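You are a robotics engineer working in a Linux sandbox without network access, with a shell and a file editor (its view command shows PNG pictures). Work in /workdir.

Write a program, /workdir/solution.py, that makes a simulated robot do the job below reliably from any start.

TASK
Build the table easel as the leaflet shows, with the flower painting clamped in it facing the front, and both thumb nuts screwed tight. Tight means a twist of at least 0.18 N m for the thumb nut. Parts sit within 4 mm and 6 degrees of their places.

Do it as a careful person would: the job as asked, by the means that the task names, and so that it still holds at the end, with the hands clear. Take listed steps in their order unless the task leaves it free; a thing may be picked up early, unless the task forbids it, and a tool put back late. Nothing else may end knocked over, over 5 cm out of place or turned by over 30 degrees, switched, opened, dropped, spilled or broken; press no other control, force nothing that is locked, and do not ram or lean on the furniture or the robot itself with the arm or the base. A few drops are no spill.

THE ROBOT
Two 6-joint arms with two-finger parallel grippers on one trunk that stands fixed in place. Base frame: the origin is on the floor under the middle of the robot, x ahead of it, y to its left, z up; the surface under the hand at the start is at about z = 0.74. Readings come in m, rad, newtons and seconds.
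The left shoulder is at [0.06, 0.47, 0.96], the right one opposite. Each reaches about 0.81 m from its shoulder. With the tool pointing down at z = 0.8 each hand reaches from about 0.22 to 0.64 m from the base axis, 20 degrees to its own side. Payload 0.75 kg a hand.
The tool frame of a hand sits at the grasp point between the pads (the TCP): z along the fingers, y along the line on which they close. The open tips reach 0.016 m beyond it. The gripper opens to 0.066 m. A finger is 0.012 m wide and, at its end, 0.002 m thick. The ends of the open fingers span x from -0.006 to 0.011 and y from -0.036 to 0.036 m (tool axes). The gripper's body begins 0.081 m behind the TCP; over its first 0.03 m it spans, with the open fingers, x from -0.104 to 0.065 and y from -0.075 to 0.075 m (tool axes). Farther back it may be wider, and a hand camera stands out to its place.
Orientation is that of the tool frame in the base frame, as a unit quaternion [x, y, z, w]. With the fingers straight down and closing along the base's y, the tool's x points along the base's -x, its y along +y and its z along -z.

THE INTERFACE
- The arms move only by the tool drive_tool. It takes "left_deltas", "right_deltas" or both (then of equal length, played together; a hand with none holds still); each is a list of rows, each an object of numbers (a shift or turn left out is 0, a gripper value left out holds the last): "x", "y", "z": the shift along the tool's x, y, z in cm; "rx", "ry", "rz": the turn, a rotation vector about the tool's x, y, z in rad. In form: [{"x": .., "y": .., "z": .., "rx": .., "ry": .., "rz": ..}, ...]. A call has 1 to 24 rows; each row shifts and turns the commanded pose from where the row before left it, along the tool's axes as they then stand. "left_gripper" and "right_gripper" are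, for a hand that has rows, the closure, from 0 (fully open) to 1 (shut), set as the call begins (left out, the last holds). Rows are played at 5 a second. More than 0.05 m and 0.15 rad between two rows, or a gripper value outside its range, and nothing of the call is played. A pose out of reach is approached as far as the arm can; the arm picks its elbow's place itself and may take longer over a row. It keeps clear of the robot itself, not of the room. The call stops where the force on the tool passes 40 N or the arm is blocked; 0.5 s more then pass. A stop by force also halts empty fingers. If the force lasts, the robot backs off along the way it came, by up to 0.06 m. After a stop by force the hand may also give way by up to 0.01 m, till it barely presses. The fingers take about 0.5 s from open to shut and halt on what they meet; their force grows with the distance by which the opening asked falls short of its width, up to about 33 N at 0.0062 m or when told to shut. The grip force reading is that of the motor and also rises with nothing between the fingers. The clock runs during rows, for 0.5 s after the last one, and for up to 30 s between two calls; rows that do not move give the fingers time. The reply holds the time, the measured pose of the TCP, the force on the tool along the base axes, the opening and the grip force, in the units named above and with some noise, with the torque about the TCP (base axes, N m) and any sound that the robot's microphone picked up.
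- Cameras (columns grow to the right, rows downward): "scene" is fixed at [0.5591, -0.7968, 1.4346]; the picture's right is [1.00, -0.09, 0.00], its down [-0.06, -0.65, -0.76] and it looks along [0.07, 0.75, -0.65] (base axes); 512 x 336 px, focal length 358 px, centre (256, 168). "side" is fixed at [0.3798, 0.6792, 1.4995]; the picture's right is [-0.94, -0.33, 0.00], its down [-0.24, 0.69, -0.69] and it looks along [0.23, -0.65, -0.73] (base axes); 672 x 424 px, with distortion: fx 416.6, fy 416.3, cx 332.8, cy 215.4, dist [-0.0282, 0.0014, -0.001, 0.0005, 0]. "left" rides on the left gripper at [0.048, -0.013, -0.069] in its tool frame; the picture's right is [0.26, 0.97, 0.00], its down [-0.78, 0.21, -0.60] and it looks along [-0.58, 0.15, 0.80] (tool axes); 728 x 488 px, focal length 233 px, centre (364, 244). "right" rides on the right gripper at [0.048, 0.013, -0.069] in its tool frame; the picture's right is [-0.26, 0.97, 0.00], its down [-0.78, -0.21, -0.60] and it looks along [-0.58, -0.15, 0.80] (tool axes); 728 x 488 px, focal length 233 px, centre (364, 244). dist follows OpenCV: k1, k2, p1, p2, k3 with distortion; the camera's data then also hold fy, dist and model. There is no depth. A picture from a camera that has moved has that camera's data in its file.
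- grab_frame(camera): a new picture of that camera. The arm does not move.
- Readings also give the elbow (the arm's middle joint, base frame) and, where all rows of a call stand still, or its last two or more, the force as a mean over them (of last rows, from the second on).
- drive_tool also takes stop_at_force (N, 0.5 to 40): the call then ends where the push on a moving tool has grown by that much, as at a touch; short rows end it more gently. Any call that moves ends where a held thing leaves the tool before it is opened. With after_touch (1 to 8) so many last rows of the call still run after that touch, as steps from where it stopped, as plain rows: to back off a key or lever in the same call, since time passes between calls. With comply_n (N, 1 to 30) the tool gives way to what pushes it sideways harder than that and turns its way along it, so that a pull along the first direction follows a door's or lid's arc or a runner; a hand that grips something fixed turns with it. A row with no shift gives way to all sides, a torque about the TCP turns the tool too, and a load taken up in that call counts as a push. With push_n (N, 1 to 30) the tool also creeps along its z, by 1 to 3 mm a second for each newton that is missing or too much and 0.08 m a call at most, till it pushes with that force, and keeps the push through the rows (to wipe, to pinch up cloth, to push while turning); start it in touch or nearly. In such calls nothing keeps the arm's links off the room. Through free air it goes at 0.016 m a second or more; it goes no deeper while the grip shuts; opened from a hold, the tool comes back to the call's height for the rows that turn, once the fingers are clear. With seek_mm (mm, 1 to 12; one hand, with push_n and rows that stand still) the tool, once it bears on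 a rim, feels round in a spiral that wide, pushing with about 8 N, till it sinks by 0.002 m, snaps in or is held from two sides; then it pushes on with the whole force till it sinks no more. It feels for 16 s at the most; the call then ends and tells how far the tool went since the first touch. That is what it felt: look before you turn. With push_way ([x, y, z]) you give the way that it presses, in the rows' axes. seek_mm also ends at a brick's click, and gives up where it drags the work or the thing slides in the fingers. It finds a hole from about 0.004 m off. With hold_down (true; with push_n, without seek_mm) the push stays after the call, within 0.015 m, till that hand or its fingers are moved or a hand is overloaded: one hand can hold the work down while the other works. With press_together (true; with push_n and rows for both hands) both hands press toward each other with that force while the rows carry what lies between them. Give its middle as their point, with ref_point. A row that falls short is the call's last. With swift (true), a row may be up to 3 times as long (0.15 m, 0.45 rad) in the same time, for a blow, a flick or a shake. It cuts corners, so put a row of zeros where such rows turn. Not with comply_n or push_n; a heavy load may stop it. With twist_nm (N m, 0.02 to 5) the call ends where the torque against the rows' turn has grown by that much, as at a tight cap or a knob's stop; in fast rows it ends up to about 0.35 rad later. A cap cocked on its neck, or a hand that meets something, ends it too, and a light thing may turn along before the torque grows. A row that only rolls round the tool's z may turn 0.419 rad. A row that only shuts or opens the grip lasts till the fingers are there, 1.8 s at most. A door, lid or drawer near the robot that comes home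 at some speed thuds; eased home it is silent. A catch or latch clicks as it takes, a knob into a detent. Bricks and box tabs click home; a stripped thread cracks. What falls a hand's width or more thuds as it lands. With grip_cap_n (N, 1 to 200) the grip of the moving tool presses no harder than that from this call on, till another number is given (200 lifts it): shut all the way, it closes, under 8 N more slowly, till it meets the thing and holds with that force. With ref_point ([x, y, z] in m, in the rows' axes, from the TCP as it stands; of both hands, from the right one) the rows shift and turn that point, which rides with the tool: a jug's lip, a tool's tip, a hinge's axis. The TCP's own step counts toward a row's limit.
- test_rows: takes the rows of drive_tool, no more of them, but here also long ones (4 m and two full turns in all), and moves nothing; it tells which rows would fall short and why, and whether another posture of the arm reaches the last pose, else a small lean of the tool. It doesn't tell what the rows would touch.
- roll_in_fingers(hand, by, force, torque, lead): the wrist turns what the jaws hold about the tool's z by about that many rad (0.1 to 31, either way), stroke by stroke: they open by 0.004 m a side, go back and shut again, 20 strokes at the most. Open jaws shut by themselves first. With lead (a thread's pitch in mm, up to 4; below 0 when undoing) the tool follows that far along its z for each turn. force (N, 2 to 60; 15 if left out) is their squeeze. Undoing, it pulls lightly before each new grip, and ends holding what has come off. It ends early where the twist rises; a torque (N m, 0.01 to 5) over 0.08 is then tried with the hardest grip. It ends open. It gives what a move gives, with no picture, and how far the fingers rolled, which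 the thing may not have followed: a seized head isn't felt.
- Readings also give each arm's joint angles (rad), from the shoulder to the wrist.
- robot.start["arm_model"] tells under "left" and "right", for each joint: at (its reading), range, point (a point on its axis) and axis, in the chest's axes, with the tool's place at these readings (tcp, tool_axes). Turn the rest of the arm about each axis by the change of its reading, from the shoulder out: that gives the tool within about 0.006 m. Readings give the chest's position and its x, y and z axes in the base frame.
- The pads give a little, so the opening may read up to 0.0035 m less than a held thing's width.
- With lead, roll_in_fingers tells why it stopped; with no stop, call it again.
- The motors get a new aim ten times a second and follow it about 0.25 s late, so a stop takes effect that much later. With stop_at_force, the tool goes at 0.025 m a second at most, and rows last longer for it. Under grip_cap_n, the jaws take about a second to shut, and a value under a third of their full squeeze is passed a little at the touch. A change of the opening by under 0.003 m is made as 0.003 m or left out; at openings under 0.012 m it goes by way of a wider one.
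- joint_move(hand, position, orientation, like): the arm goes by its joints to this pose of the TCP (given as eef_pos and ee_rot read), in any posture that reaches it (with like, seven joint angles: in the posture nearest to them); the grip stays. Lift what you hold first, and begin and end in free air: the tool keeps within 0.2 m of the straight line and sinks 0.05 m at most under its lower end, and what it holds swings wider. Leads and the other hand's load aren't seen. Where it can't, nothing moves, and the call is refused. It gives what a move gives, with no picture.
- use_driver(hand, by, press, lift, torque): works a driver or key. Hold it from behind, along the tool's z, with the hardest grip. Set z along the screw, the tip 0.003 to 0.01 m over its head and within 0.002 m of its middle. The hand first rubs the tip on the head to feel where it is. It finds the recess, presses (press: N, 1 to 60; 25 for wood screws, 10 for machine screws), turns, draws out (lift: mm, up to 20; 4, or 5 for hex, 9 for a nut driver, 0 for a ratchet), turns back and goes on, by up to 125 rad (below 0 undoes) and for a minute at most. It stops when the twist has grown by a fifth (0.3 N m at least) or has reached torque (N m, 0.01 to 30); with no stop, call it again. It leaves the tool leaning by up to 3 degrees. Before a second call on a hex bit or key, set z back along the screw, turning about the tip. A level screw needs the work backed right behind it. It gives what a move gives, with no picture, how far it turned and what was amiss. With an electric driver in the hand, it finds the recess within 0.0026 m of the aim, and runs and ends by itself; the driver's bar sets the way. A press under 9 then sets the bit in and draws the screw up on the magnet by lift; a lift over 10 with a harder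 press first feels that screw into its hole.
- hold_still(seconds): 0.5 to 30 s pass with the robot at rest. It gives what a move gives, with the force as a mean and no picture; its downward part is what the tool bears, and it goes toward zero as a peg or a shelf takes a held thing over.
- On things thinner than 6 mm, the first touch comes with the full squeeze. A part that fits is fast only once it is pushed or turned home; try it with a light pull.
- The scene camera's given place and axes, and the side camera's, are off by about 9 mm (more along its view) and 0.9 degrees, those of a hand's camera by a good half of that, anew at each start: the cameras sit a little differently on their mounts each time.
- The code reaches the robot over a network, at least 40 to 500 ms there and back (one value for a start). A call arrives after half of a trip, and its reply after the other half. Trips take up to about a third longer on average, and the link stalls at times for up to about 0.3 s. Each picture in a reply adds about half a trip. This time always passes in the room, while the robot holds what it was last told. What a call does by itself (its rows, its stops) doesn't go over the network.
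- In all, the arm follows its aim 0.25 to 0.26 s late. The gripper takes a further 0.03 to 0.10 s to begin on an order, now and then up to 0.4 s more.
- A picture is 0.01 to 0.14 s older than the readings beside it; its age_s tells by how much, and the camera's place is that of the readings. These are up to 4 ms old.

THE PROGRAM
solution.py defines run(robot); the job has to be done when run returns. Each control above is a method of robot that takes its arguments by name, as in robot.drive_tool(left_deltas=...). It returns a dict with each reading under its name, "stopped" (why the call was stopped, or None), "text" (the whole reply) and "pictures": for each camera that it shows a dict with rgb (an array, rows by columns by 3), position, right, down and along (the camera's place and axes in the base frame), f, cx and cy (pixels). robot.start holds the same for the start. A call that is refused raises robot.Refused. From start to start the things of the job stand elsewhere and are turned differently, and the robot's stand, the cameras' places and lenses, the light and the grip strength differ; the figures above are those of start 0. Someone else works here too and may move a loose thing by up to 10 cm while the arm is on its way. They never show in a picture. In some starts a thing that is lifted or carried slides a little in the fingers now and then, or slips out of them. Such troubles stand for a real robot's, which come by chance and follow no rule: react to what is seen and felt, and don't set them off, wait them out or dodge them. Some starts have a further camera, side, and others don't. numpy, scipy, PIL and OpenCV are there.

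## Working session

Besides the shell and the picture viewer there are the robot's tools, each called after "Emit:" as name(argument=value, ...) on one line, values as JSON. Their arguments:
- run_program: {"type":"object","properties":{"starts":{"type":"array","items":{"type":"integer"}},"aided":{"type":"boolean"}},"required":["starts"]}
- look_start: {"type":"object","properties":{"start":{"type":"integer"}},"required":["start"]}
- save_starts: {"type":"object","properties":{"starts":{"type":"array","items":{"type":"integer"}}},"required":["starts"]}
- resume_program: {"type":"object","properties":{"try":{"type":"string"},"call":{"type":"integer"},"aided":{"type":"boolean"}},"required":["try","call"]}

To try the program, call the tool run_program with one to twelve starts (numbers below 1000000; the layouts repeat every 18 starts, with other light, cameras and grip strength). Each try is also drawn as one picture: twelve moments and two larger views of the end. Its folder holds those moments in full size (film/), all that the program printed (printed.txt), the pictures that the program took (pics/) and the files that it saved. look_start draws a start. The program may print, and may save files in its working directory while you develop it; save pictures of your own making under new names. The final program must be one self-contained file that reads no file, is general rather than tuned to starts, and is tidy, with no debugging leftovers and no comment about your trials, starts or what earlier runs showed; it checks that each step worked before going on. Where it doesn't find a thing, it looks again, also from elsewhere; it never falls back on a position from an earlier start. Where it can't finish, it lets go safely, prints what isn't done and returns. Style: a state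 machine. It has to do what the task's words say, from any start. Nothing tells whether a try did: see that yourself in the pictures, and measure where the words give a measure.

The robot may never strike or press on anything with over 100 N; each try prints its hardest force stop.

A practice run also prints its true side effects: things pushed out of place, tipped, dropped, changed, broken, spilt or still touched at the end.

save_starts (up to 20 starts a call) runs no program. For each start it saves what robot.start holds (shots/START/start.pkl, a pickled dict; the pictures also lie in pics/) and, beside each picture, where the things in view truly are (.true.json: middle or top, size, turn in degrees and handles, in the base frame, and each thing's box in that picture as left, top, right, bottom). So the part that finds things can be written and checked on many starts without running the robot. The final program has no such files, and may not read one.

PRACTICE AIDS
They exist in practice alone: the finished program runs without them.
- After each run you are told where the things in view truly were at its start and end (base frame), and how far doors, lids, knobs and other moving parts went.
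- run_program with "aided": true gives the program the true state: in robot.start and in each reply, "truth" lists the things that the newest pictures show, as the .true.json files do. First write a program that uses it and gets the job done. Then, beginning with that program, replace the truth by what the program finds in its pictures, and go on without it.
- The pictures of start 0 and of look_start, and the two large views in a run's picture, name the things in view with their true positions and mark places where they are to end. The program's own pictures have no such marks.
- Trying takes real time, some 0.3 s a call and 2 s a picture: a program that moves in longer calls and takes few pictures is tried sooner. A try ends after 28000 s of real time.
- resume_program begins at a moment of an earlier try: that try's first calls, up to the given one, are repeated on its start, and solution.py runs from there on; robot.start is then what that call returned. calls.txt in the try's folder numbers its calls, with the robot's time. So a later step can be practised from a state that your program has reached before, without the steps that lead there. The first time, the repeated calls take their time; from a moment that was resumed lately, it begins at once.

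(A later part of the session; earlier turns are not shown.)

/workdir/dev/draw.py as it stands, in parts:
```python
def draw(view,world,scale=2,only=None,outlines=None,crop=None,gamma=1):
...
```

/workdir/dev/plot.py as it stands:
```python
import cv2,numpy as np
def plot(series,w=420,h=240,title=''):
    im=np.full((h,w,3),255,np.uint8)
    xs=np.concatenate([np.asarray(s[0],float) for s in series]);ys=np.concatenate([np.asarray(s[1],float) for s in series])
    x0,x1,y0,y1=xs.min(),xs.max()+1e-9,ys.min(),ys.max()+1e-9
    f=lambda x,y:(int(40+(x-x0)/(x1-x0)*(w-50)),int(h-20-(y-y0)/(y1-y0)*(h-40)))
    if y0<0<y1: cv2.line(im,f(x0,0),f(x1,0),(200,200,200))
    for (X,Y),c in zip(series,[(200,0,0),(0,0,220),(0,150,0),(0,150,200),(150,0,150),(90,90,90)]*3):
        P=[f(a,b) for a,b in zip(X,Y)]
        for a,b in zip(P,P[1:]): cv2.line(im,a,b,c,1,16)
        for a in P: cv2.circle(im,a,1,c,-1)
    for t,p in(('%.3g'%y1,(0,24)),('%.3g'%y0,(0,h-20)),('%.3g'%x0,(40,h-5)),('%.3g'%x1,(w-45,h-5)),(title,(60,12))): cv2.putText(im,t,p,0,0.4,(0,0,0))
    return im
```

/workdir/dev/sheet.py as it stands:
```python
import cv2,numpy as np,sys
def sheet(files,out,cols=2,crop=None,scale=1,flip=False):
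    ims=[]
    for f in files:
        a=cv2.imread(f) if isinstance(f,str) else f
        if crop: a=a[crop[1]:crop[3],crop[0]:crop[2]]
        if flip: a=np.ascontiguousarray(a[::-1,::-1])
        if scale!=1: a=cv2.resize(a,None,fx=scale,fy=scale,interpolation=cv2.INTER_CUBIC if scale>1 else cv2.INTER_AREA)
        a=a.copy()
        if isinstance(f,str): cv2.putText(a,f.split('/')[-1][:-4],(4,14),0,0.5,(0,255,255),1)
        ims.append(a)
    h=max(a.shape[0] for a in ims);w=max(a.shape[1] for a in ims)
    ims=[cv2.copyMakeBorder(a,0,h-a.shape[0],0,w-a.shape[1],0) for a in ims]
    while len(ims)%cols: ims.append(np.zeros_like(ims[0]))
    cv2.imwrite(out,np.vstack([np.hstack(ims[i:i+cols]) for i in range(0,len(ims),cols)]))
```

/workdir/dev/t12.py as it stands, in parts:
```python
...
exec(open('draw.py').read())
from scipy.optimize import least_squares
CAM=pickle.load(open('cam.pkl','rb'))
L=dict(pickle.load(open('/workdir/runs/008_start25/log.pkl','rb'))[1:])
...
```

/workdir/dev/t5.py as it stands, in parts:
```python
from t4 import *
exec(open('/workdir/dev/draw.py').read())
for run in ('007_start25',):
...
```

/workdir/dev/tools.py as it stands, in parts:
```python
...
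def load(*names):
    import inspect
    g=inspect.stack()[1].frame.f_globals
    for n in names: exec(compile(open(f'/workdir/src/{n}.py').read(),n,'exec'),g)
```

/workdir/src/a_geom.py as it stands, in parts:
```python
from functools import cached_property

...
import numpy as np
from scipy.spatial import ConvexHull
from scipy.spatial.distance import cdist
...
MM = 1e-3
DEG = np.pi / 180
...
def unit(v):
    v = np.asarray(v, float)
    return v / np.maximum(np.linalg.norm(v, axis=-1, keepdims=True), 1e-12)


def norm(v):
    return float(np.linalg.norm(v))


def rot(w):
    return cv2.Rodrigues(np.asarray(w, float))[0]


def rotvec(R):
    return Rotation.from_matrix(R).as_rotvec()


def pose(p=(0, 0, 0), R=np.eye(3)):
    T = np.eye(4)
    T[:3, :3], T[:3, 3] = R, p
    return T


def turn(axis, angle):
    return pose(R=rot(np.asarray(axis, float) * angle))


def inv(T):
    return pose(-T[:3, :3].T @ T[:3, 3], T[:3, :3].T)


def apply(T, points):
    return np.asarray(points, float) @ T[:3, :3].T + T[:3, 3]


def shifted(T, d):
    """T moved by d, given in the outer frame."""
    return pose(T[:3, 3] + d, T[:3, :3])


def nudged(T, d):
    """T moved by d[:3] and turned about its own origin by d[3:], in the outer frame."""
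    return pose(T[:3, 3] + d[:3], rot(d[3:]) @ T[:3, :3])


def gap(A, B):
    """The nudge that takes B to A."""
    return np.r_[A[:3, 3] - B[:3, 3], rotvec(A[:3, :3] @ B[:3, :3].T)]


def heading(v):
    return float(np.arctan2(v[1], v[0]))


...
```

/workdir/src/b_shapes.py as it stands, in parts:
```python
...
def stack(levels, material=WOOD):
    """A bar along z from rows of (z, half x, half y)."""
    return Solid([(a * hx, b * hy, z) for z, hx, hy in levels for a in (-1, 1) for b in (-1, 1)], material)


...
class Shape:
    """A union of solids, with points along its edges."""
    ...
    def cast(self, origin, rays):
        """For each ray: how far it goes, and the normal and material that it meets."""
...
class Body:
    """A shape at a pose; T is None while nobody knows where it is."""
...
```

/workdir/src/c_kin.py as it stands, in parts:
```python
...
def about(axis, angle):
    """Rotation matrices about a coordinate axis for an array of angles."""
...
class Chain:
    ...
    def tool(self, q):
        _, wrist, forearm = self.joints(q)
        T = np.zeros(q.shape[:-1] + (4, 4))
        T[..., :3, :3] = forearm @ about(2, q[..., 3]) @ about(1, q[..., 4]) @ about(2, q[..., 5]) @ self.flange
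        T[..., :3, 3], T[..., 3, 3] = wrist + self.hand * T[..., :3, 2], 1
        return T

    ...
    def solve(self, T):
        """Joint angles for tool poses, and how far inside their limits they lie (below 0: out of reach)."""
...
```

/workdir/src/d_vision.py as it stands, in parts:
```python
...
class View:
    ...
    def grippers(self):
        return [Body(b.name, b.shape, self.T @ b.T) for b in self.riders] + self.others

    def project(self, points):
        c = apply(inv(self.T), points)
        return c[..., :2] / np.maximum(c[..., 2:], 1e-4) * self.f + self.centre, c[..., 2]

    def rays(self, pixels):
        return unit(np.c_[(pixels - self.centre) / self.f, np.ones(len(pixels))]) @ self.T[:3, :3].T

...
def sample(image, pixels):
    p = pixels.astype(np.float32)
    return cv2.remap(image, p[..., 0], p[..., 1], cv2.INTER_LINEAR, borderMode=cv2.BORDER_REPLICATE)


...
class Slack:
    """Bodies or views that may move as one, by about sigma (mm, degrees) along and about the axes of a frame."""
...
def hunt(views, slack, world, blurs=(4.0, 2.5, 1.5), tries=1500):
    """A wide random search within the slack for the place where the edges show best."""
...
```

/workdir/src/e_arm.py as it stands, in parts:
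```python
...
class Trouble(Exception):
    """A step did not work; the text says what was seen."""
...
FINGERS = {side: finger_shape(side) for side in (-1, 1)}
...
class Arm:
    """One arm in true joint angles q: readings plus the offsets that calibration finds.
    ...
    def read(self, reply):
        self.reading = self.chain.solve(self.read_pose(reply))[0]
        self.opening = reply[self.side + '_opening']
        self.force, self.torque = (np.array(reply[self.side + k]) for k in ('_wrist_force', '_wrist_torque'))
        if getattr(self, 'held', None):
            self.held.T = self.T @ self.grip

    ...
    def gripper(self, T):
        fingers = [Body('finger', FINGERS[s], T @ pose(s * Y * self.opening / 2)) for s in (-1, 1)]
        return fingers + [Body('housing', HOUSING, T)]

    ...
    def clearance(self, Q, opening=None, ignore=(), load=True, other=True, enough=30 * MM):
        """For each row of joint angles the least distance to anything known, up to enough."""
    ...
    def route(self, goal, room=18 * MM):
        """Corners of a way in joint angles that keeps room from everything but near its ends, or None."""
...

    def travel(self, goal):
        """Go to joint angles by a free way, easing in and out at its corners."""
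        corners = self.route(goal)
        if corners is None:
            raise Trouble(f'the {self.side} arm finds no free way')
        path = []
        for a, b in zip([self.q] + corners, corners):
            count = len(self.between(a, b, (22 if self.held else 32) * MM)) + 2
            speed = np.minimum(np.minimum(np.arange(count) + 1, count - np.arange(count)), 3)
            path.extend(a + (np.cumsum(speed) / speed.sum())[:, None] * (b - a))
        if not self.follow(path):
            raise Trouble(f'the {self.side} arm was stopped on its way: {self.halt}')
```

View /workdir/v/a.png

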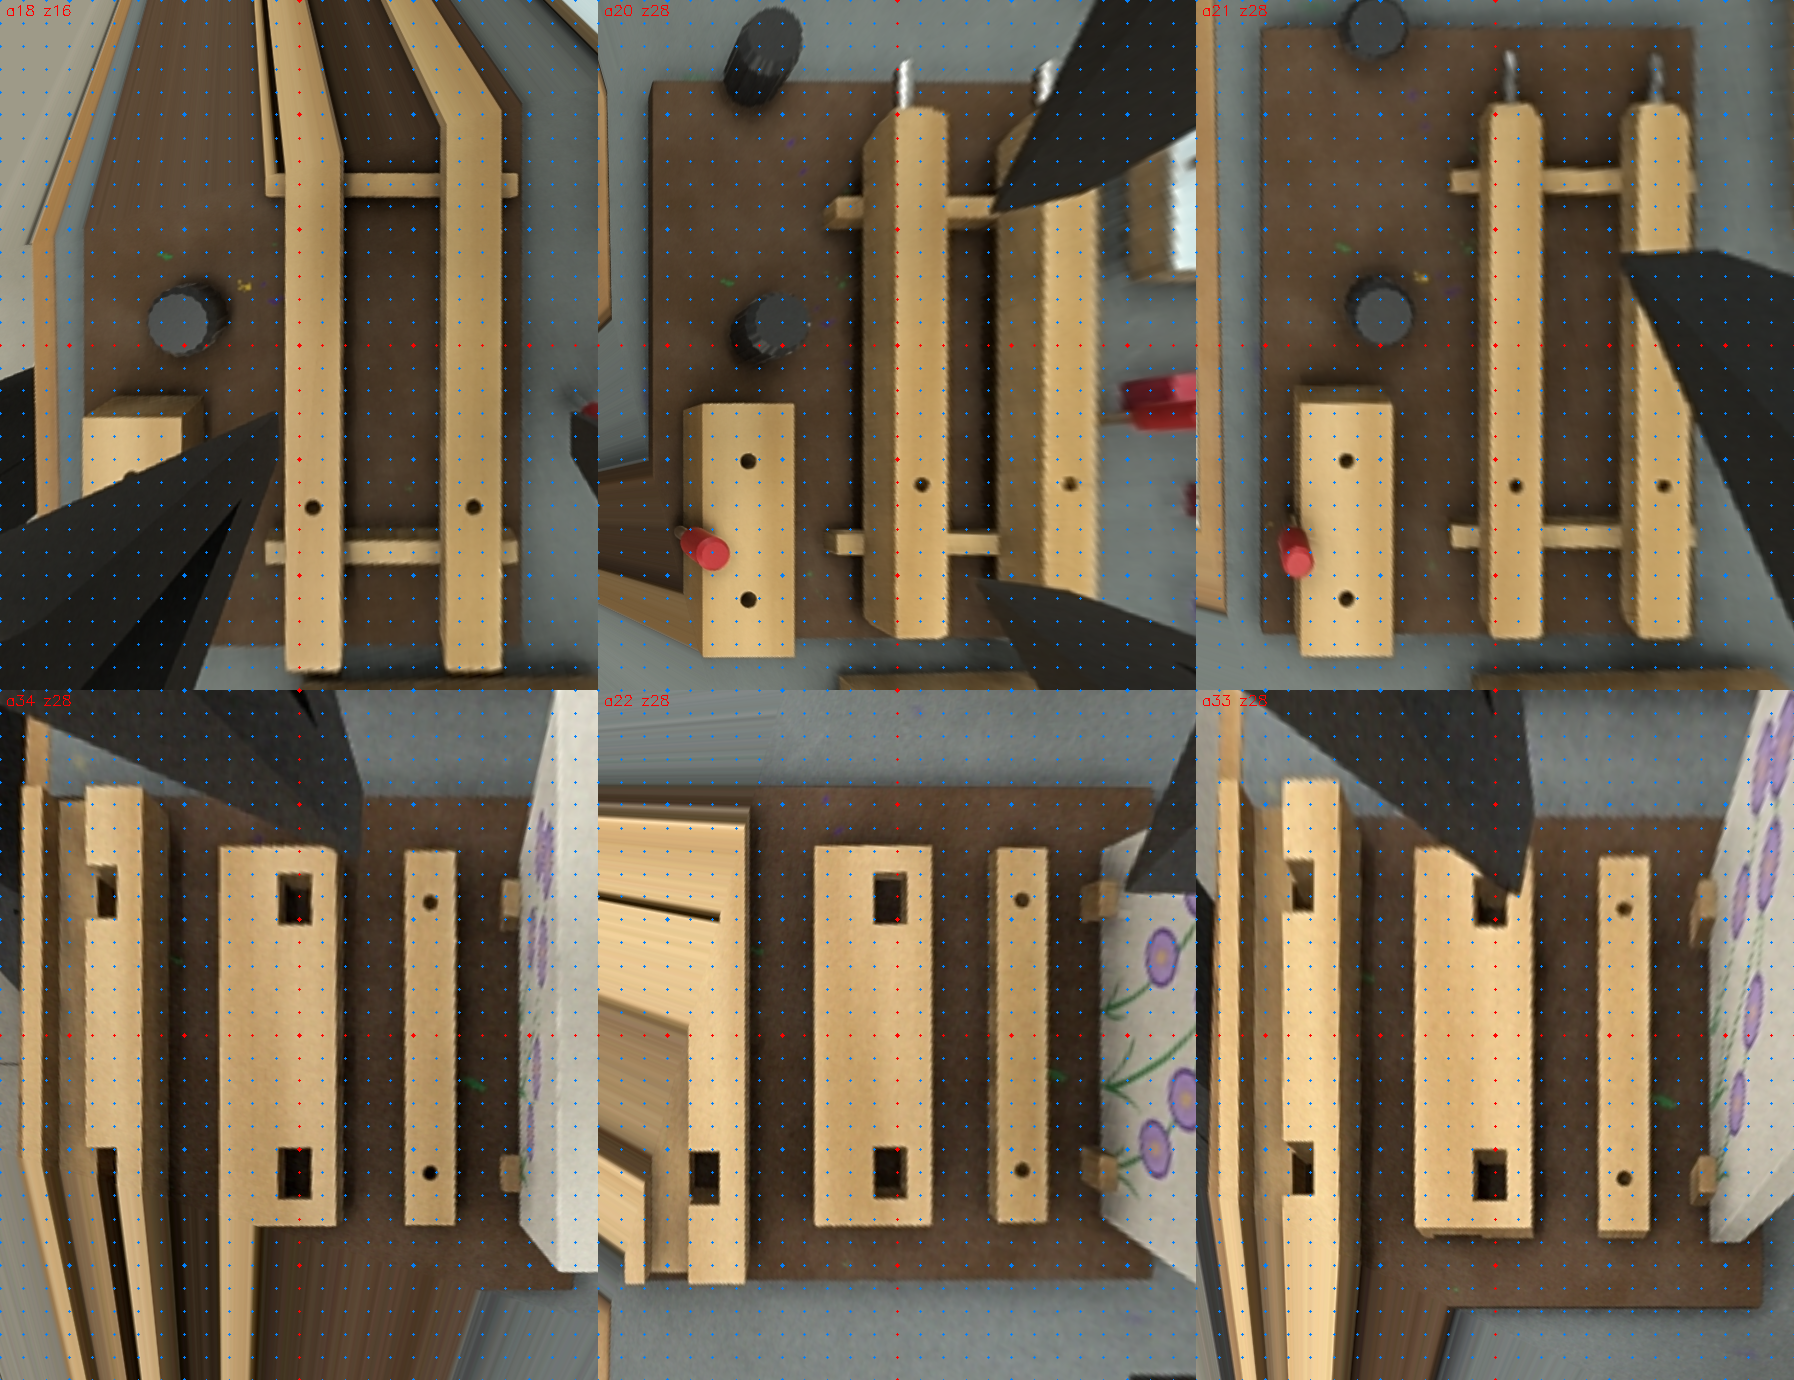

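```bash
cd /workdir; cat > src/f_parts.py <<'EOF'


# ---------------------------------------------------------------- the kit (mm; x to the back, y to the left, z up)

SPAN = 60  # from the easel's middle to each upright


def slotted(x, half_length, z, hole, middle=0):
    """A bar along y with a rectangular hole for each upright."""
    near, far = max(x[0], middle - hole[0]), middle + hole[0]
    inner, outer = SPAN - hole[1], SPAN + hole[1]
    sides = [box(part, (-half_length, half_length), z) for part in ((x[0], near), (far, x[1])) if part[0] < part[1]]
    return sides + [box((near, far), y, z) for y in ((-half_length, -outer), (-inner, inner), (outer, half_length))]


BASE = Shape([box((-75, 65), (-100, 100), (0, 21))] + slotted((-20, 20), 100, (21, 51), (7.15, 11.15)))
UPRIGHT = Shape([stack([(0, 5.2, 9.2), (3, 7, 11), (225.3, 7, 11), (232, 3.6, 7.5)]),
                 rod([(232, 2.8), (253.5, 2.8), (255, 1.6)], STEEL),
                 rod([(-7.02, 2.9), (7.02, 2.9)], HOLE, (0, 67), axis=0)])
PIN = Shape([rod([(0, 1.8), (1, 2.6), (18, 2.6)], STEEL), rod([(18, 6.5), (33, 6.5), (34, 5.7)], RED)], 0.5 * MM)
LEDGE = Shape(slotted((-33, 18), 105, (0, 14), (7.45, 11.45)) + slotted((-6, 18), 105, (14, 26), (7.45, 11.45))
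              + [box((-33, -24.5), (-105, 105), (14, 26))])
PAINTING = Shape([box((-7.5, 7.5), (-85, 85), (0, 120), WHITE)])
CLAMP = Shape(slotted((-33, 18), 83, (6, 18), (7.4, 11.4)) + slotted((-5.8, 18), 83, (0, 6), (7.4, 11.4))
              + [box((-33, -28.2), (-83, 83), (0, 6))])
RAIL = Shape([box((-11, 11), (-83, 83), (0, 14))]
             + [rod([(-0.02, 3.3), (14.02, 3.3)], HOLE, (0, s * SPAN)) for s in (-1, 1)])
NUT = Shape([rod([(0, 7), (6, 7)], KNOB), rod([(6, 14.2), (15.5, 14.2), (17, 13)], KNOB)], 0.5 * MM)
UPRIGHT_BOARD = Shape([box((-100, 100), (-140, 140), (0, 8), BOARD), box((-85, -45), (25, 135), (8, 28))]
                      + [box((-15, 95), (y - 5, y + 5), (8, 16)) for y in (-70, 90)])
RAIL_BOARD = Shape([box((-122, 122), (-115, 115), (0, 8), BOARD)]
                   + [box((x - 4, x + 4), (y - 8, y + 8), (8, 26)) for x in (92.5, 117.5) for y in (-60, 60)])
IN_HOLDER = pose(np.array([105, 0, 8]) * MM)  # the painting on the rail board

FLAT, ON_FRONT, ON_SIDE, OVERTURNED = np.eye(4), turn(Y, np.pi / 2), turn(X, np.pi / 2), turn(Y, np.pi)


class Part(Body):
    """A thing of the job: what it looks like, and the ways in which it can lie."""

    def __init__(self, name, shape, material, rests, halves=2):
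        super().__init__(name, shape)
        self.material, self.rests, self.halves = material, rests, halves
        self.seat = None  # its pose in the base's frame once it is built in


class World:
    def __init__(self):
        self.base = Part('base', BASE, WOOD, [FLAT])
        self.boards = [Part('upright board', UPRIGHT_BOARD, BOARD, [FLAT]),
                       Part('rail board', RAIL_BOARD, BOARD, [FLAT])]
        self.uprights = [Part('upright', UPRIGHT, WOOD, [ON_FRONT, ON_SIDE]) for _ in range(2)]
        self.pins = [Part('stop pin', PIN, RED, [FLAT, ON_FRONT]) for _ in range(2)]
        self.ledge = Part('ledge', LEDGE, WOOD, [FLAT])
        self.painting = Part('painting', PAINTING, WHITE, [FLAT])
        self.clamp = Part('clamp', CLAMP, WOOD, [FLAT])
        self.rail = Part('head rail', RAIL, WOOD, [FLAT], halves=1)
        self.nuts = [Part('thumb nut', NUT, KNOB, [FLAT]) for _ in range(2)]
        self.parts = [self.base, *self.boards, self.painting, self.ledge, self.clamp, *self.uprights, self.rail,
                      *self.pins, *self.nuts]

    def known(self):
        return [p for p in self.parts if p.T is not None]

    def floor(self, points, but):
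        """The height of what lies under some points."""
        above = points.mean(0) + 10 * Z
        below = [p for p in self.known() if p is not but and p.T[2, 3] < TABLE_Z + 0.04]
        return max(TABLE_Z, above[2] - cast(below, above, unit(points - above))[0].min())

    def lay(self, part, xy, R):
        """Set a part's pose to rest, turned by R, with its middle over xy."""
        part.T = pose(R=R)
        part.T = shifted(part.T, np.r_[xy, 0] - part.middle())
        long = np.linalg.svd(part.shape.corners - part.shape.corners.mean(0))[2][0]
        line = part.middle() + np.linspace(-0.4, 0.4, 41)[:, None] * (R @ long) * np.ptp(part.shape.corners @ long)
        floor = TABLE_Z if part is self.base or part in self.boards else self.floor(line, part)
        part.T = shifted(part.T, Z * (floor - part.corners()[:, 2].min()))
EOF
cat > src/g_search.py <<'EOF'


# ---------------------------------------------------------------- finding things

CELL = 2.5 * MM
AREA = np.stack(np.meshgrid(np.arange(0.25, 0.85, CELL), np.arange(-0.65, 0.65, CELL), indexing='ij'), axis=-1)


def ramp(x, zero, one):
    return np.clip((x - zero) / (one - zero), 0, 1)


def likeness(colours, material):
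    """From 0 to 1: how much each colour looks like a material."""
    r, g, b = np.moveaxis(colours + 1, -1, 0)
    light, warm, red = (r + g + b) / 3, (r - b) / (r + b), (r - g) / (r + g)
    grey = ramp(np.abs(warm), 0.15, 0.08) * ramp(np.abs(red), 0.12, 0.06)
    brown = ramp(warm, 0.08, 0.16) * ramp(red, 0.3, 0.24) * ramp(red, 0.0, 0.04)
    if material == WOOD:
        return brown * ramp(light, 62, 85)
    if material == BOARD:
        return brown * (0.6 + 0.4 * ramp(light, 110, 80))
    if material == RED:
        return ramp(red, 0.25, 0.38)
    if material == KNOB:
        return grey * ramp(light, 100, 80)
    return grey * (ramp(light, 135, 165) if material == WHITE else ramp(light, 55, 80))


def cover(view, solids):
    """A mask of the pixels that (pose, solid) pairs take up."""
    mask = np.zeros(view.rgb.shape[:2], np.uint8)
    for T, solid in solids:
        pixels, depth = view.project(apply(T, solid.corners))
        if depth.min() > 0:
            cv2.fillConvexPoly(mask, cv2.convexHull(np.clip(pixels, -2e4, 2e4).round().astype(np.int32)), 1)
    return cv2.dilate(mask, np.ones((3, 3), np.uint8)) > 0


def plan_view(views, material, z, bodies):
    """Over the table at height z: above 0 where the views agree on a material that no known body explains."""
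    total, count = np.zeros(AREA.shape[:2]), np.zeros(AREA.shape[:2])
    for view in views:
        alike = (WOOD, BOARD) if material == BOARD else (material,)
        explained = cover(view, [(b.T, s) for b in bodies for s in b.shape.solids if s.material in alike])
        fingers = cover(view, [(b.T, s) for b in view.grippers() for s in b.shape.solids])
        vote = np.where(explained | fingers, 0, 2.6 * likeness(view.colours(), material) - 1.6)
        pixels, depth = view.project(np.dstack([AREA, np.full(AREA.shape[:2], z)]))
        weight = view.inside(pixels) * (depth > 0.03) / (0.02 + depth ** 2)
        seen = sample(np.dstack([vote, 1 - fingers - 0.5 * (explained & ~fingers)]).astype(np.float32), pixels)
        total, count = total + weight * seen[..., 0], count + weight * seen[..., 1]
    return np.clip(total / (count + 1), -1, 1).astype(np.float32)


def guesses(part, rest, views, world, near, reach, count=4):
    """Poses at which the part's footprint fills a patch of its colour, the likeliest first."""
    own = np.vstack([apply(rest, s.corners) for s in part.shape.solids if s.material == part.material])
    lowest, half = apply(rest, part.shape.corners)[:, 2].min(), np.ptp(own, axis=0)[:2] / 2
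    offset = (apply(rest, (part.shape.low + part.shape.high) / 2) - (own.min(0) + own.max(0)) / 2)[:2]
    height = 8 * MM if part.material == BOARD else 6 * MM + (own[:, 2].min() + 2 * own[:, 2].max()) / 3 - lowest
    others = [p for p in world.known() if p is not part]
    plan = plan_view(views, part.material, TABLE_Z + height, others)
    rim = np.clip(0.6 * half.min(), 5 * MM, 12 * MM)
    steps = np.arange(-int(norm(half + rim) / CELL), int(norm(half + rim) / CELL) + 1) * CELL
    cells = np.stack(np.meshgrid(steps, steps, indexing='ij'), axis=-1)
    yaws = np.arange(0, np.pi, 4 * DEG) if half.max() > 20 * MM else [0]
    scores = []
    for yaw in yaws:
        out = np.abs(cells @ about(2, yaw)[:2, :2]) - half
        inside, ring = out.max(-1) <= 0, (out.max(-1) > CELL) & (out.max(-1) < rim + CELL)
        ends = ring & (out[..., half.argmax()] > CELL)
        kernel = inside / inside.sum() - 0.5 * ring / ring.sum() - 0.15 * ends / max(ends.sum(), 1)
        scores.append(cv2.filter2D(plan, -1, kernel.astype(np.float32), borderType=cv2.BORDER_CONSTANT))
    score, which = np.max(scores, axis=0), np.argmax(scores, axis=0)
    score[np.linalg.norm(AREA - near[:2], axis=-1) > reach] = -1
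    for _ in range(count):
        cell = np.unravel_index(score.argmax(), score.shape)
        if score[cell] < 0.35:
            return
        upright_round = len(yaws) == 1 and abs(rest[2, 2]) > 0.9
        turns = [0] if upright_round else np.arange(8) * np.pi / 4 if len(yaws) == 1 else np.arange(part.halves) * np.pi
        for yaw in yaws[which[cell]] + np.array(turns):
            yield AREA[cell] + about(2, yaw)[:2, :2] @ offset, about(2, yaw) @ rest[:3, :3]
        score[np.linalg.norm(AREA - AREA[cell], axis=-1) < max(25 * MM, 0.3 * half.max())] = -1


def jitter(views, exact=0):
    """The slack that the arms' readings leave to the cameras; the first few views are taken as exact."""
    return [Slack([view], (0.6, 0.12)) for view in views[exact:]]


def refit(part, views, world, sigma, wide=False, exact=0):
    """Fit one part, within sigma along and about the room's axes. Gives the share of its edges that was found."""
    poses, bodies = [v.T for v in views], world.known()
    if wide:
        hunt(views, Slack([part], sigma, pose(part.middle())), bodies)
    share, points = fit(views, [part], [Slack([part], sigma, pose(part.middle()))] + jitter(views, exact), bodies)[part]
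    for view, T in zip(views, poses):
        view.T = T
    return share


def filled(part, views, world):
    """How much the part's faces, where they should show, have its colour."""
    values = []
    for view in views:
        own = np.vstack([s.corners for s in part.shape.solids if s.material == part.material])
        mix = np.random.default_rng(0).dirichlet(np.full(len(own), 1.5 / len(own)), 150)
        pixels, depth = view.project(apply(part.T, mix @ own * 0.85 + own.mean(0) * 0.15))
        pixels, bodies = pixels[view.inside(pixels) & (depth > 0.02)], world.known() + view.grippers()
        _, _, material, which = cast(bodies, view.T[:3, 3], view.rays(pixels))
        pixels = pixels[(which == bodies.index(part)) & (material == part.material)].round().astype(int)
        values.extend(likeness(view.rgb[pixels[:, 1], pixels[:, 0]] * view.gain, part.material))
    return np.sum(values) / (len(values) + 3)


def search(part, views, world, near=np.array([0.5, 0.0]), reach=1.0):
    """Look for a part in some views and set its pose, None if it is not there. Says whether it was found."""
    best, found = 0.45, None
    for rest in part.rests:
        part.T = None
        for xy, R in list(guesses(part, rest, views, world, near, reach)):
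            world.lay(part, xy, R)
            close = sorted((v for v in views if shows(v, part.middle(), world, part)),
                           key=lambda v: norm(v.T[:3, 3] - part.middle()))[:3]
            if close:
                share = refit(part, close, world, (5, 5, 3, 3, 3, 4), wide=True)
                worth = share * min(1, 0.3 + filled(part, close, world))
                if worth > best:
                    best, found = worth, part.T
            if best > 0.85:
                break
    part.T = found
    return found is not None


def shows(view, point, world, but=None):
    """Whether a point is in a view and not hidden."""
    pixel, depth = view.project(point)
    bodies = [b for b in world.known() + view.grippers() if b is not but]
    sight = point - view.T[:3, 3]
    return bool(depth > 0.03 and view.inside(pixel, 8)
                and cast(bodies, view.T[:3, 3], unit(sight)[None])[0][0] > norm(sight) - 12 * MM)


# ---------------------------------------------------------------- calibration

def white_balance(views):
    """Gains that turn the table, the commonest dull colour on it, into a middle grey."""
    points = np.c_[AREA[60:200:3, 60:-60:3].reshape(-1, 2)]
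    points, colours = np.c_[points, np.full(len(points), TABLE_Z)], []
    for view in views:
        pixels, depth = view.project(points)
        pixels = pixels[view.inside(pixels) & (depth > 0.05)].round().astype(int)
        colours.extend(view.rgb[pixels[:, 1], pixels[:, 0]].astype(float) + 1)
    colours = np.array(colours)
    colours = colours[colours.mean(1) > 0.55 * np.percentile(colours.mean(1), 75)]
    warm = colours[:, 0] / colours[:, 2]
    return 120 / np.median(colours[warm <= np.percentile(warm, 50)], axis=0)


def fit_mount(arm, views):
    """The camera's pose on the hand and its spread, from the fingers, which stay dark in every picture."""
    view, aloft = copy(views[0]), pose(3 * Z)
    view.__dict__.pop('image', None)
    grey = np.max([v.colours().mean(2) for v in views], axis=0)
    view.rgb, view.gain = np.dstack([np.minimum(grey, 135)] * 3), np.ones(3)
    view.T, view.riders, view.others = aloft @ arm.given_mount, [], []
    fingers = arm.gripper(aloft)[:2]
    slack = Slack(fingers, (6, 0.7), view.T)
    hunt([view], slack, fingers, blurs=(14, 8, 4, 2))
    shares = fit([view], fingers, [slack], fingers, (12, 8, 5, 3, 2))
    if min(share for share, _ in shares.values()) < 0.6:
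        raise Trouble(f'the {arm.side} camera does not show its fingers clearly')
    return inv(fingers[0].T @ pose(Y * arm.opening / 2)) @ view.T, slack.spread


def calibrate(arms, mounts, sightings, base):
    """Joint offsets, camera mounts and the base's pose from sightings (view, camera in the base's frame, spread)."""
    rest = base.T

    def unpack(x):
        for k, arm in enumerate(arms):
            own = x[3 + 12 * k:15 + 12 * k]
            arm.offset, arm.mount = own[:6], mounts[arm][0] @ pose(own[6:9], rot(own[9:]))
        base.T = nudged(rest, np.array([x[0], x[1], 0, 0, 0, x[2]]))

    def weights(spread, floor):
        return np.linalg.inv(np.linalg.cholesky(spread + np.diag(np.repeat(floor, 3) * UNITS) ** 2))

    def errors(x):
        unpack(x)
        out = []
        for k, arm in enumerate(arms):
            out += [arm.offset / (np.array([1.5, 0.5, 0.5, 2.5, 1.5, 1.5]) * DEG),
                    weights(mounts[arm][1], (0.1, 0.02)) @ x[9 + 12 * k:15 + 12 * k]]
        for view, seen, spread in sightings:
            T = view.arm.chain.tool(view.reading + view.arm.offset) @ view.arm.mount
            out.append(weights(spread, (0.5, 0.1)) @ gap(inv(base.T @ seen) @ T, np.eye(4)))
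        return np.concatenate(out)

    start = np.r_[np.zeros(3), np.concatenate([np.r_[arm.offset, np.zeros(6)] for arm in arms])]
    result = least_squares(errors, start, loss='soft_l1', f_scale=2, x_scale=0.01)
    return np.linalg.norm(errors(result.x)[24:].reshape(-1, 6), axis=1)
EOF
python - <<'EOF'
s=open('src/a_geom.py').read()
s=s.replace('from functools','from copy import copy\nfrom functools').replace('from scipy.spatial import ConvexHull','from scipy.optimize import least_squares\nfrom scipy.spatial import ConvexHull')
open('src/a_geom.py','w').write(s)
EOF
cat > src/h_look.py <<'EOF'


# ---------------------------------------------------------------- looking

class Eyes:
    """Takes the hand cameras to where they see something."""

    def __init__(self, robot):
        self.world = World()
        self.arms = self.left, self.right = [Arm(side, robot, self.world) for side in ('left', 'right')]
        self.left.other, self.right.other = self.right, self.left
        self.dice = np.random.default_rng(0)

    def vantages(self, arm, points, distance, toward, spread, cost=None, room=20 * MM, but=None, floor=0.0):
        """Joint angles from which the camera sees points past its fingers, the best first."""
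        points, count = np.atleast_2d(points), 3000
        ways = unit(unit(toward) + spread * self.dice.normal(size=(count, 3)) * self.dice.random((count, 1)))
        across = unit(np.cross(ways, self.dice.normal(size=(count, 3))))
        spot = rot(X * -self.dice.uniform(0.4, 0.55))
        cameras = np.tile(np.eye(4), (count, 1, 1))
        cameras[:, :3, :3] = np.stack([across, np.cross(-ways, across), -ways], axis=-1) @ spot
        ranges = distance * self.dice.uniform(0.9, 1.4, count)
        cameras[:, :3, 3] = points.mean(0) + ways * ranges[:, None]
        tools = cameras @ inv(arm.mount)
        Q, margin = arm.chain.solve(tools)
        costs = (1 - ways @ unit(toward)) * 3 / max(spread, 0.3) + 2 * ranges / distance
        costs += 0.25 * np.linalg.norm((Q - arm.q) * [1.5, 1.5, 1.5, 1, 1, 0.6], axis=1) if cost is None else cost(Q)
        order = [k for k in np.argsort(costs) if margin[k] > 0.08 and tools[k, 2, 3] > floor]
        bodies = [b for b in self.world.known() + arm.other.gripper(arm.other.T) if b is not but]
        for k in order[:250]:
            sight = points - cameras[k, :3, 3]
            free = cast(bodies, cameras[k, :3, 3], unit(sight))[0] > np.linalg.norm(sight, axis=1) - 10 * MM
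            if free.mean() > 0.74 and arm.clearance(Q[k])[0] >= room:
                yield Q[k]

    def look(self, arm, *wishes, **more):
        """A view from the best vantage that has a free way to it, or None."""
        for q in islice(self.vantages(arm, *wishes, **more), 3):
            corners = arm.route(q)
            if corners:
                arm.travel(q, corners)
                return arm.view()
        return None

    def park(self, arm):
        """Take an arm out of the other one's way, hand down and high."""
        out = unit([1, -0.25 * np.sign(arm.chain.shoulder[1]), 0])
        R = np.column_stack([-out, np.cross(out, -Z), -Z])
        arm.travel(arm.chain.solve(pose(arm.chain.shoulder + 0.33 * out + 0.08 * Z, R))[0])

    def varied_views(self, arm, point, distance, count, earlier=(), floor=0.0):
        """Views of a point from postures as unlike each other as can be."""
        views = list(earlier)
        for _ in range(count):
            taken = np.array([v.reading for v in views] + [arm.reading])

            def sameness(Q):
                return -2.0 * np.minimum(cdist(Q * [2, 2, 2, 1, 1, 0.7], taken * [2, 2, 2, 1, 1, 0.7]).min(1), 1.6)

            toward = Z + 0.6 * unit((arm.chain.shoulder - point) * [1, 1, 0])
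            view = self.look(arm, point, distance, toward, 0.8, sameness, but=self.world.base, floor=floor)
            views += [view] if view else []
        return views[len(earlier):]

    def update(self, views):
        for view in views:
            view.T = view.arm.chain.tool(view.reading + view.arm.offset) @ view.arm.mount
            view.riders, view.gain = view.arm.gripper(inv(view.arm.mount))[:2], view.arm.gain
            view.__dict__.pop('image', None)

    def sight_base(self, view, doubt):
        """The camera's pose in the base's frame, with its spread, or None."""
        base, rest = self.world.base, self.world.base.T
        hunt([view], Slack([base], doubt, view.T), [base])
        slack = Slack([base], (15, 5), view.T)
        share, points = fit([view], [base], [slack], self.world.known(), (12, 8, 6, 4, 3, 2))[base]
        seen, base.T = inv(base.T) @ view.T, rest
        return (view, seen, slack.spread) if share > 0.6 and points > 60 else None

    def calibrate(self):
        """Find the base, and from it and the fingers where the cameras and the hands truly are."""
        base, views, mounts = self.world.base, [], {}
        for arm in self.arms:
            self.park(arm)
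        for middle in ([0.52, 0, TABLE_Z], [0.55, 0.15, TABLE_Z], [0.55, -0.15, TABLE_Z]):
            for arm in self.arms:
                views += self.varied_views(arm, np.array(middle), 0.32, 3, floor=TABLE_Z + 0.2)
                self.park(arm)
                own = [v for v in views if v.arm is arm]
                arm.gain = white_balance(own)
                self.update(own)
                mounts[arm] = fit_mount(arm, own)
                arm.mount = mounts[arm][0]
            self.update(views)
            if any(search(base, [view], self.world) for view in views[::-1]):
                break
        else:
            raise Trouble('the base is nowhere in view')
        self.world.lay(base, base.middle()[:2], about(2, heading(base.T[:3, 0])))
        for doubt in ((6, 2.5), (3, 0.8), None, (2, 0.5)):
            if doubt is None:
                for arm in self.arms:
                    views += self.varied_views(arm, base.middle(), 0.24, 3, [v for v in views if v.arm is arm],
                                               floor=TABLE_Z + 0.15)
                    self.park(arm)
                continue
            sightings = [s for s in (self.sight_base(view, doubt) for view in views) if s]
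            errors = calibrate(self.arms, mounts, sightings, base)
            self.update(views)
        for arm in self.arms:
            if sum(s[0].arm is arm and error < 6 for s, error in zip(sightings, errors)) < 3:
                raise Trouble(f'the {arm.side} camera\'s views of the base do not agree')
        return views
EOF
sed -i 's/^from functools import cached_property/from functools import cached_property\nfrom itertools import islice/' src/a_geom.py
python - <<'EOF'
s=open('/workdir/src/e_arm.py').read()
s=s.replace('''    def travel(self, goal):
        """Go to joint angles by a free way, easing in and out at its corners."""
        corners = self.route(goal)
''','''    def travel(self, goal, corners=None):
        """Go to joint angles by a free way, easing in and out at its corners."""
        corners = corners or self.route(goal)
''')
open('/workdir/src/e_arm.py','w').write(s)
EOF
cat > dev/harness.py <<'EOF'


# ================================================================ DEV HARNESS (not part of the final program)
import pickle, time, os, sys, traceback, io
np.set_printoptions(precision=2, suppress=True, linewidth=170)
_LOG = open('log.txt', 'a') if not globals().get('OFFLINE') else sys.stdout
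_ROBOT = [None]
def log(*a):
    r = _ROBOT[0]
    print('[%d]' % (r.count if r else 0), *a, file=_LOG, flush=True)
def mm(T): return np.r_[T[:3, 3] * 1000, rotvec(T[:3, :3]) / DEG].round(1)
class Spy:
    def __init__(s, robot, count=0):
        s.robot, s.start, s.Refused, s.count, s.last = robot, robot.start, robot.Refused, count, robot.start
        s.out = open('replies.pkl', 'wb') if not globals().get('OFFLINE') else None
        s.store('start', {}, robot.start); _ROBOT[0] = s; s.truth = robot.start.get('truth')
    def store(s, name, kw, r):
        if s.out is None: return
        r = dict(r)
        if r.get('pictures'):
            r['pictures'] = {c: dict(p, rgb=cv2.imencode('.png', p['rgb'], [cv2.IMWRITE_PNG_COMPRESSION, 1])[1]) for c, p in r['pictures'].items()}
        pickle.dump((s.count, name, kw, r), s.out); s.out.flush()
    def __getattr__(s, name):
        f = getattr(s.robot, name)
        def call(**kw):
            r = f(**kw); s.count += 1; s.store(name, kw, r)
            if 'truth' in r: s.truth = r['truth']
            if 'time_s' in r: s.last = r
            if r.get('stopped') or any('out of reach' in k for k in r): log('STOP', name, r['text'][:300].replace('\n', ' | '))
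            if any('sound' in k or 'hear' in k or 'microphone' in k for k in r): log('SOUND', {k: v for k, v in r.items() if 'sound' in k or 'hear' in k or 'microphone' in k})
            return r
        return call
_SHAPES = {k: v for k, v in list(globals().items()) if isinstance(v, Shape)}
class _P(pickle.Pickler):
    def persistent_id(s, o):
        if isinstance(o, Spy): return ('robot',)
        if isinstance(o, Shape):
            for k, v in _SHAPES.items():
                if v is o: return ('shape', k)
            for k, v in FINGERS.items():
                if v is o: return ('finger', k)
        if isinstance(o, type) and globals().get(o.__name__) is o and o.__module__ == Body.__module__: return ('class', o.__name__)
class _U(pickle.Unpickler):
    def persistent_load(s, k):
        return _ROBOT[0] if k[0] == 'robot' else FINGERS[k[1]] if k[0] == 'finger' else globals()[k[1]]
def checkpoint(obj, name):
    if globals().get('OFFLINE'): return
    with open('cp_%04d_%s.pkl' % (_ROBOT[0].count, name), 'wb') as f: _P(f).dump(obj)
def restore(path):
    with open(path, 'rb') as f: return _U(f).load()
_view = Arm.view
def _numbered(s):
    v = _view(s); v.n = _ROBOT[0].count; return v
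Arm.view = _numbered
EOF
cat > dev/build.sh <<'EOF'
#!/bin/bash
# build.sh [extra dev files...]
cd /workdir; cat src/*.py > solution.py
if [ $# -gt 0 ]; then cat dev/harness.py dev/draw.py "$@" >> solution.py; fi
python -m py_compile solution.py && wc -l solution.py
EOF
chmod +x dev/build.sh
cat > dev/e3.py <<'EOF'
def run(robot):
    robot=Spy(robot); t=time.time()
    _cal=globals()['calibrate']
    def cal(*a):
        e=_cal(*a); log('cal',len(e),e,[np.r_[x.offset/DEG,mm(inv(x.given_mount)@x.mount)] for x in a[0]],mm(a[3].T)); return e
    globals()['calibrate']=cal
    E=Eyes(robot)
    views=E.calibrate()
    log('calibrated',time.time()-t,E.left.gain,E.right.gain)
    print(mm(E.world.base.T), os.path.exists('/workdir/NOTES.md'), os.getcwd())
    more=[]
    for arm in E.arms:
        s=np.sign(arm.chain.shoulder[1]);p=E.world.base.T[:3,3]+[-0.04,0.28*s,0]
        for tw in ([-0.35,0.45*s,1],[-0.35,-0.35*s,1],[-0.9,0,1]):
            more.append(E.look(arm,p,0.3,tw,0.2,floor=TABLE_Z+0.17))
        E.park(arm)
    checkpoint((E,views,more),'cal')
EOF
dev/build.sh dev/e3.py
```

```text
1172 solution.py
```

Emit:
run_program(starts=[0])

```text
start 0: the program ran to its end; ended at 163 s after 56 calls; force stops 0; side effects: none; picture: runs/010_start0/film.png
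truly, at the start (base frame, m): easel upright middle [0.557, -0.282, 0.763], turned -180.0 degrees; stop pin middle [0.454, -0.152, 0.765], turned 72.0 degrees; easel upright middle [0.621, -0.281, 0.763], turned -180.0 degrees; stop pin middle [0.51, -0.133, 0.757], turned 164.0 degrees; easel ledge middle [0.478, 0.291, 0.761], turned -93.0 degrees; flower painting middle [0.674, 0.28, 0.808], turned -93.0 degrees; canvas clamp middle [0.559, 0.286, 0.757], turned -93.0 degrees; head rail middle [0.625, 0.283, 0.755], turned -93.0 degrees; thumb nut middle [0.487, -0.307, 0.756], turned 90.0 degrees; thumb nut middle [0.507, -0.417, 0.756], turned 84.0 degrees; upright board middle [0.549, -0.281, 0.754], turned -90.0 degrees; easel base middle [0.594, -0.005, 0.765], turned -90.0 degrees
truly, at the end (base frame, m): easel upright middle [0.557, -0.282, 0.763], turned -180.0 degrees; stop pin middle [0.454, -0.152, 0.765], turned 72.0 degrees; easel upright middle [0.621, -0.281, 0.763], turned -180.0 degrees; stop pin middle [0.51, -0.133, 0.757], turned 164.0 degrees; easel ledge middle [0.478, 0.291, 0.761], turned -93.0 degrees; flower painting middle [0.674, 0.28, 0.808], turned -93.0 degrees; canvas clamp middle [0.559, 0.286, 0.757], turned -93.0 degrees; head rail middle [0.625, 0.283, 0.755], turned -93.0 degrees; thumb nut middle [0.487, -0.307, 0.756], turned 90.0 degrees; thumb nut middle [0.507, -0.417, 0.756], turned 84.0 degrees; upright board middle [0.549, -0.281, 0.754], turned -90.0 degrees; rail board middle [0.57, 0.286, 0.754], turned -93.0 degrees
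[596.4  -1.  740.    0.    0.    0.5] True /workdir/runs/010_start0
```

```bash
cd /workdir; cat runs/010_start0/log.txt; cat runs/010_start0/calls.txt | awk '{printf "%s:%s ", $1,$2}'; cat > dev/off.py <<'EOF'
"""Offline: load src + harness; replies(run) ; replay(run, checkpoint)"""
import sys,pickle,glob,json,time,os
sys.path.insert(0,'/workdir/dev')
from sheet import sheet
from plot import plot
OFFLINE=True
for _f in sorted(glob.glob('/workdir/src/*.py'))+['/workdir/dev/harness.py','/workdir/dev/draw.py']:
    exec(compile(open(_f).read(),_f,'exec'),globals())
def rundir(run): return sorted(glob.glob(f'/workdir/runs/*{run}'))[-1]
def replies(run):
    out={}
    with open(rundir(run)+'/replies.pkl','rb') as f:
        while True:
            try: n,name,kw,r=pickle.load(f)
            except (EOFError,pickle.UnpicklingError): return out
            out[n]=(name,kw,r)
def decode(r):
    r=dict(r)
    if r.get('pictures'): r['pictures']={c:dict(p,rgb=cv2.imdecode(p['rgb'],1)) for c,p in r['pictures'].items()}
    return r
class Done(BaseException): pass
class Fake:
    class Refused(Exception): pass
    def __init__(s,run,n=None,until=None):
        s.R=replies(run);s.n=min(s.R) if n is None else n;s.start=decode(s.R[min(s.R)][2]);s.until=until or max(s.R)
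    def __getattr__(s,name):
        def call(**kw):
            s.n+=1
            if s.n>s.until: raise Done(f'end {s.n}')
            if s.R[s.n][0]!=name: raise Done(f'diverged at {s.n}: {name} vs {s.R[s.n][0]}')
            return decode(s.R[s.n][2])
        return call
def load_cp(run,name,until=None):
    p=sorted(glob.glob(rundir(run)+f'/cp_*{name}*.pkl'))[-1];n=int(os.path.basename(p)[3:7])
    Spy(Fake(run,n,until),n);return restore(p)
def truth_of(start):
    T={}
    for f in glob.glob(f'/workdir/shots/{start%18}/pics/*.true.json'):
        for t in json.load(open(f))['things']: T[(t['name'],tuple(t['centre']))]=t
    return list(T.values())
EOF
cd dev; cat > t15.py <<'EOF'
exec(open('/workdir/dev/off.py').read())
E,views,more=load_cp('010_start0','cal')
sheet([draw(v,E.world.known(),1) for v in views+more],'/workdir/v/a.png',cols=4,scale=0.62)
EOF
python t15.py
```

```text
[22] cal 6 [1.32 1.44 0.61 1.68 0.95 1.04] [array([-0.42,  0.02, -0.05,  1.98,  1.96, -1.29, -3.5 ,  0.3 ,  0.6 , -0.6 , -0.4 , -0.  ]), array([ 1.01, -0.05,  0.12, -1.08, -0.49,  1.56,  1.7 ,  2.6 , -6.7 , -0.1 ,  0.  ,  0.4 ])] [594.4  -0.1 740.    0.    0.    0.6]
[22] cal 6 [1.5  1.55 0.64 1.62 0.94 1.09] [array([-0.42,  0.01, -0.04,  1.98,  1.94, -1.28, -3.5 ,  0.3 ,  0.6 , -0.6 , -0.4 , -0.  ]), array([ 1.  , -0.05,  0.12, -1.08, -0.49,  1.56,  1.7 ,  2.6 , -6.7 , -0.1 ,  0.  ,  0.4 ])] [594.5  -0.2 740.    0.    0.    0.6]
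[42] cal 12 [2.01 1.68 1.33 1.93 0.97 1.3  0.98 1.24 0.95 1.58 1.27 1.24] [array([-0.32,  0.17, -0.12,  2.04,  1.65, -1.12, -3.2 ,  0.3 ,  0.6 , -0.6 , -0.5 , -0.  ]), array([ 0.86,  0.08,  0.01, -1.1 , -0.58,  1.54,  1.6 ,  2.6 , -6.7 , -0.  ,  0.1 ,  0.4 ])] [596.4  -1.  740.    0.    0.    0.5]
[42] calibrated 33.3094687461853 [0.97 0.83 0.79] [0.92 0.85 0.81]
1:5.6 2:6.8 3:10.6 4:15.9 5:16.1 6:21.8 7:23.5 8:23.7 9:29.3 10:30.3 11:30.5 12:36.2 13:38.5 14:44.2 15:45.2 16:45.4 17:49.8 18:50.0 19:55.7 20:58.6 21:58.8 22:63.7 23:71.5 24:73.4 25:73.7 26:78.1 27:78.3 28:84.0 29:84.9 30:85.1 31:90.8 32:93.3 33:98.8 34:101.1 35:101.3 36:106.9 37:112.3 38:112.5 39:117.2 40:117.4 41:123.0 42:124.8 43:130.2 44:130.3 45:134.8 46:135.0 47:139.3 48:139.5 49:144.2 50:148.1 51:148.3 52:153.3 53:153.7 54:158.2 55:158.4 56:162.8 
```

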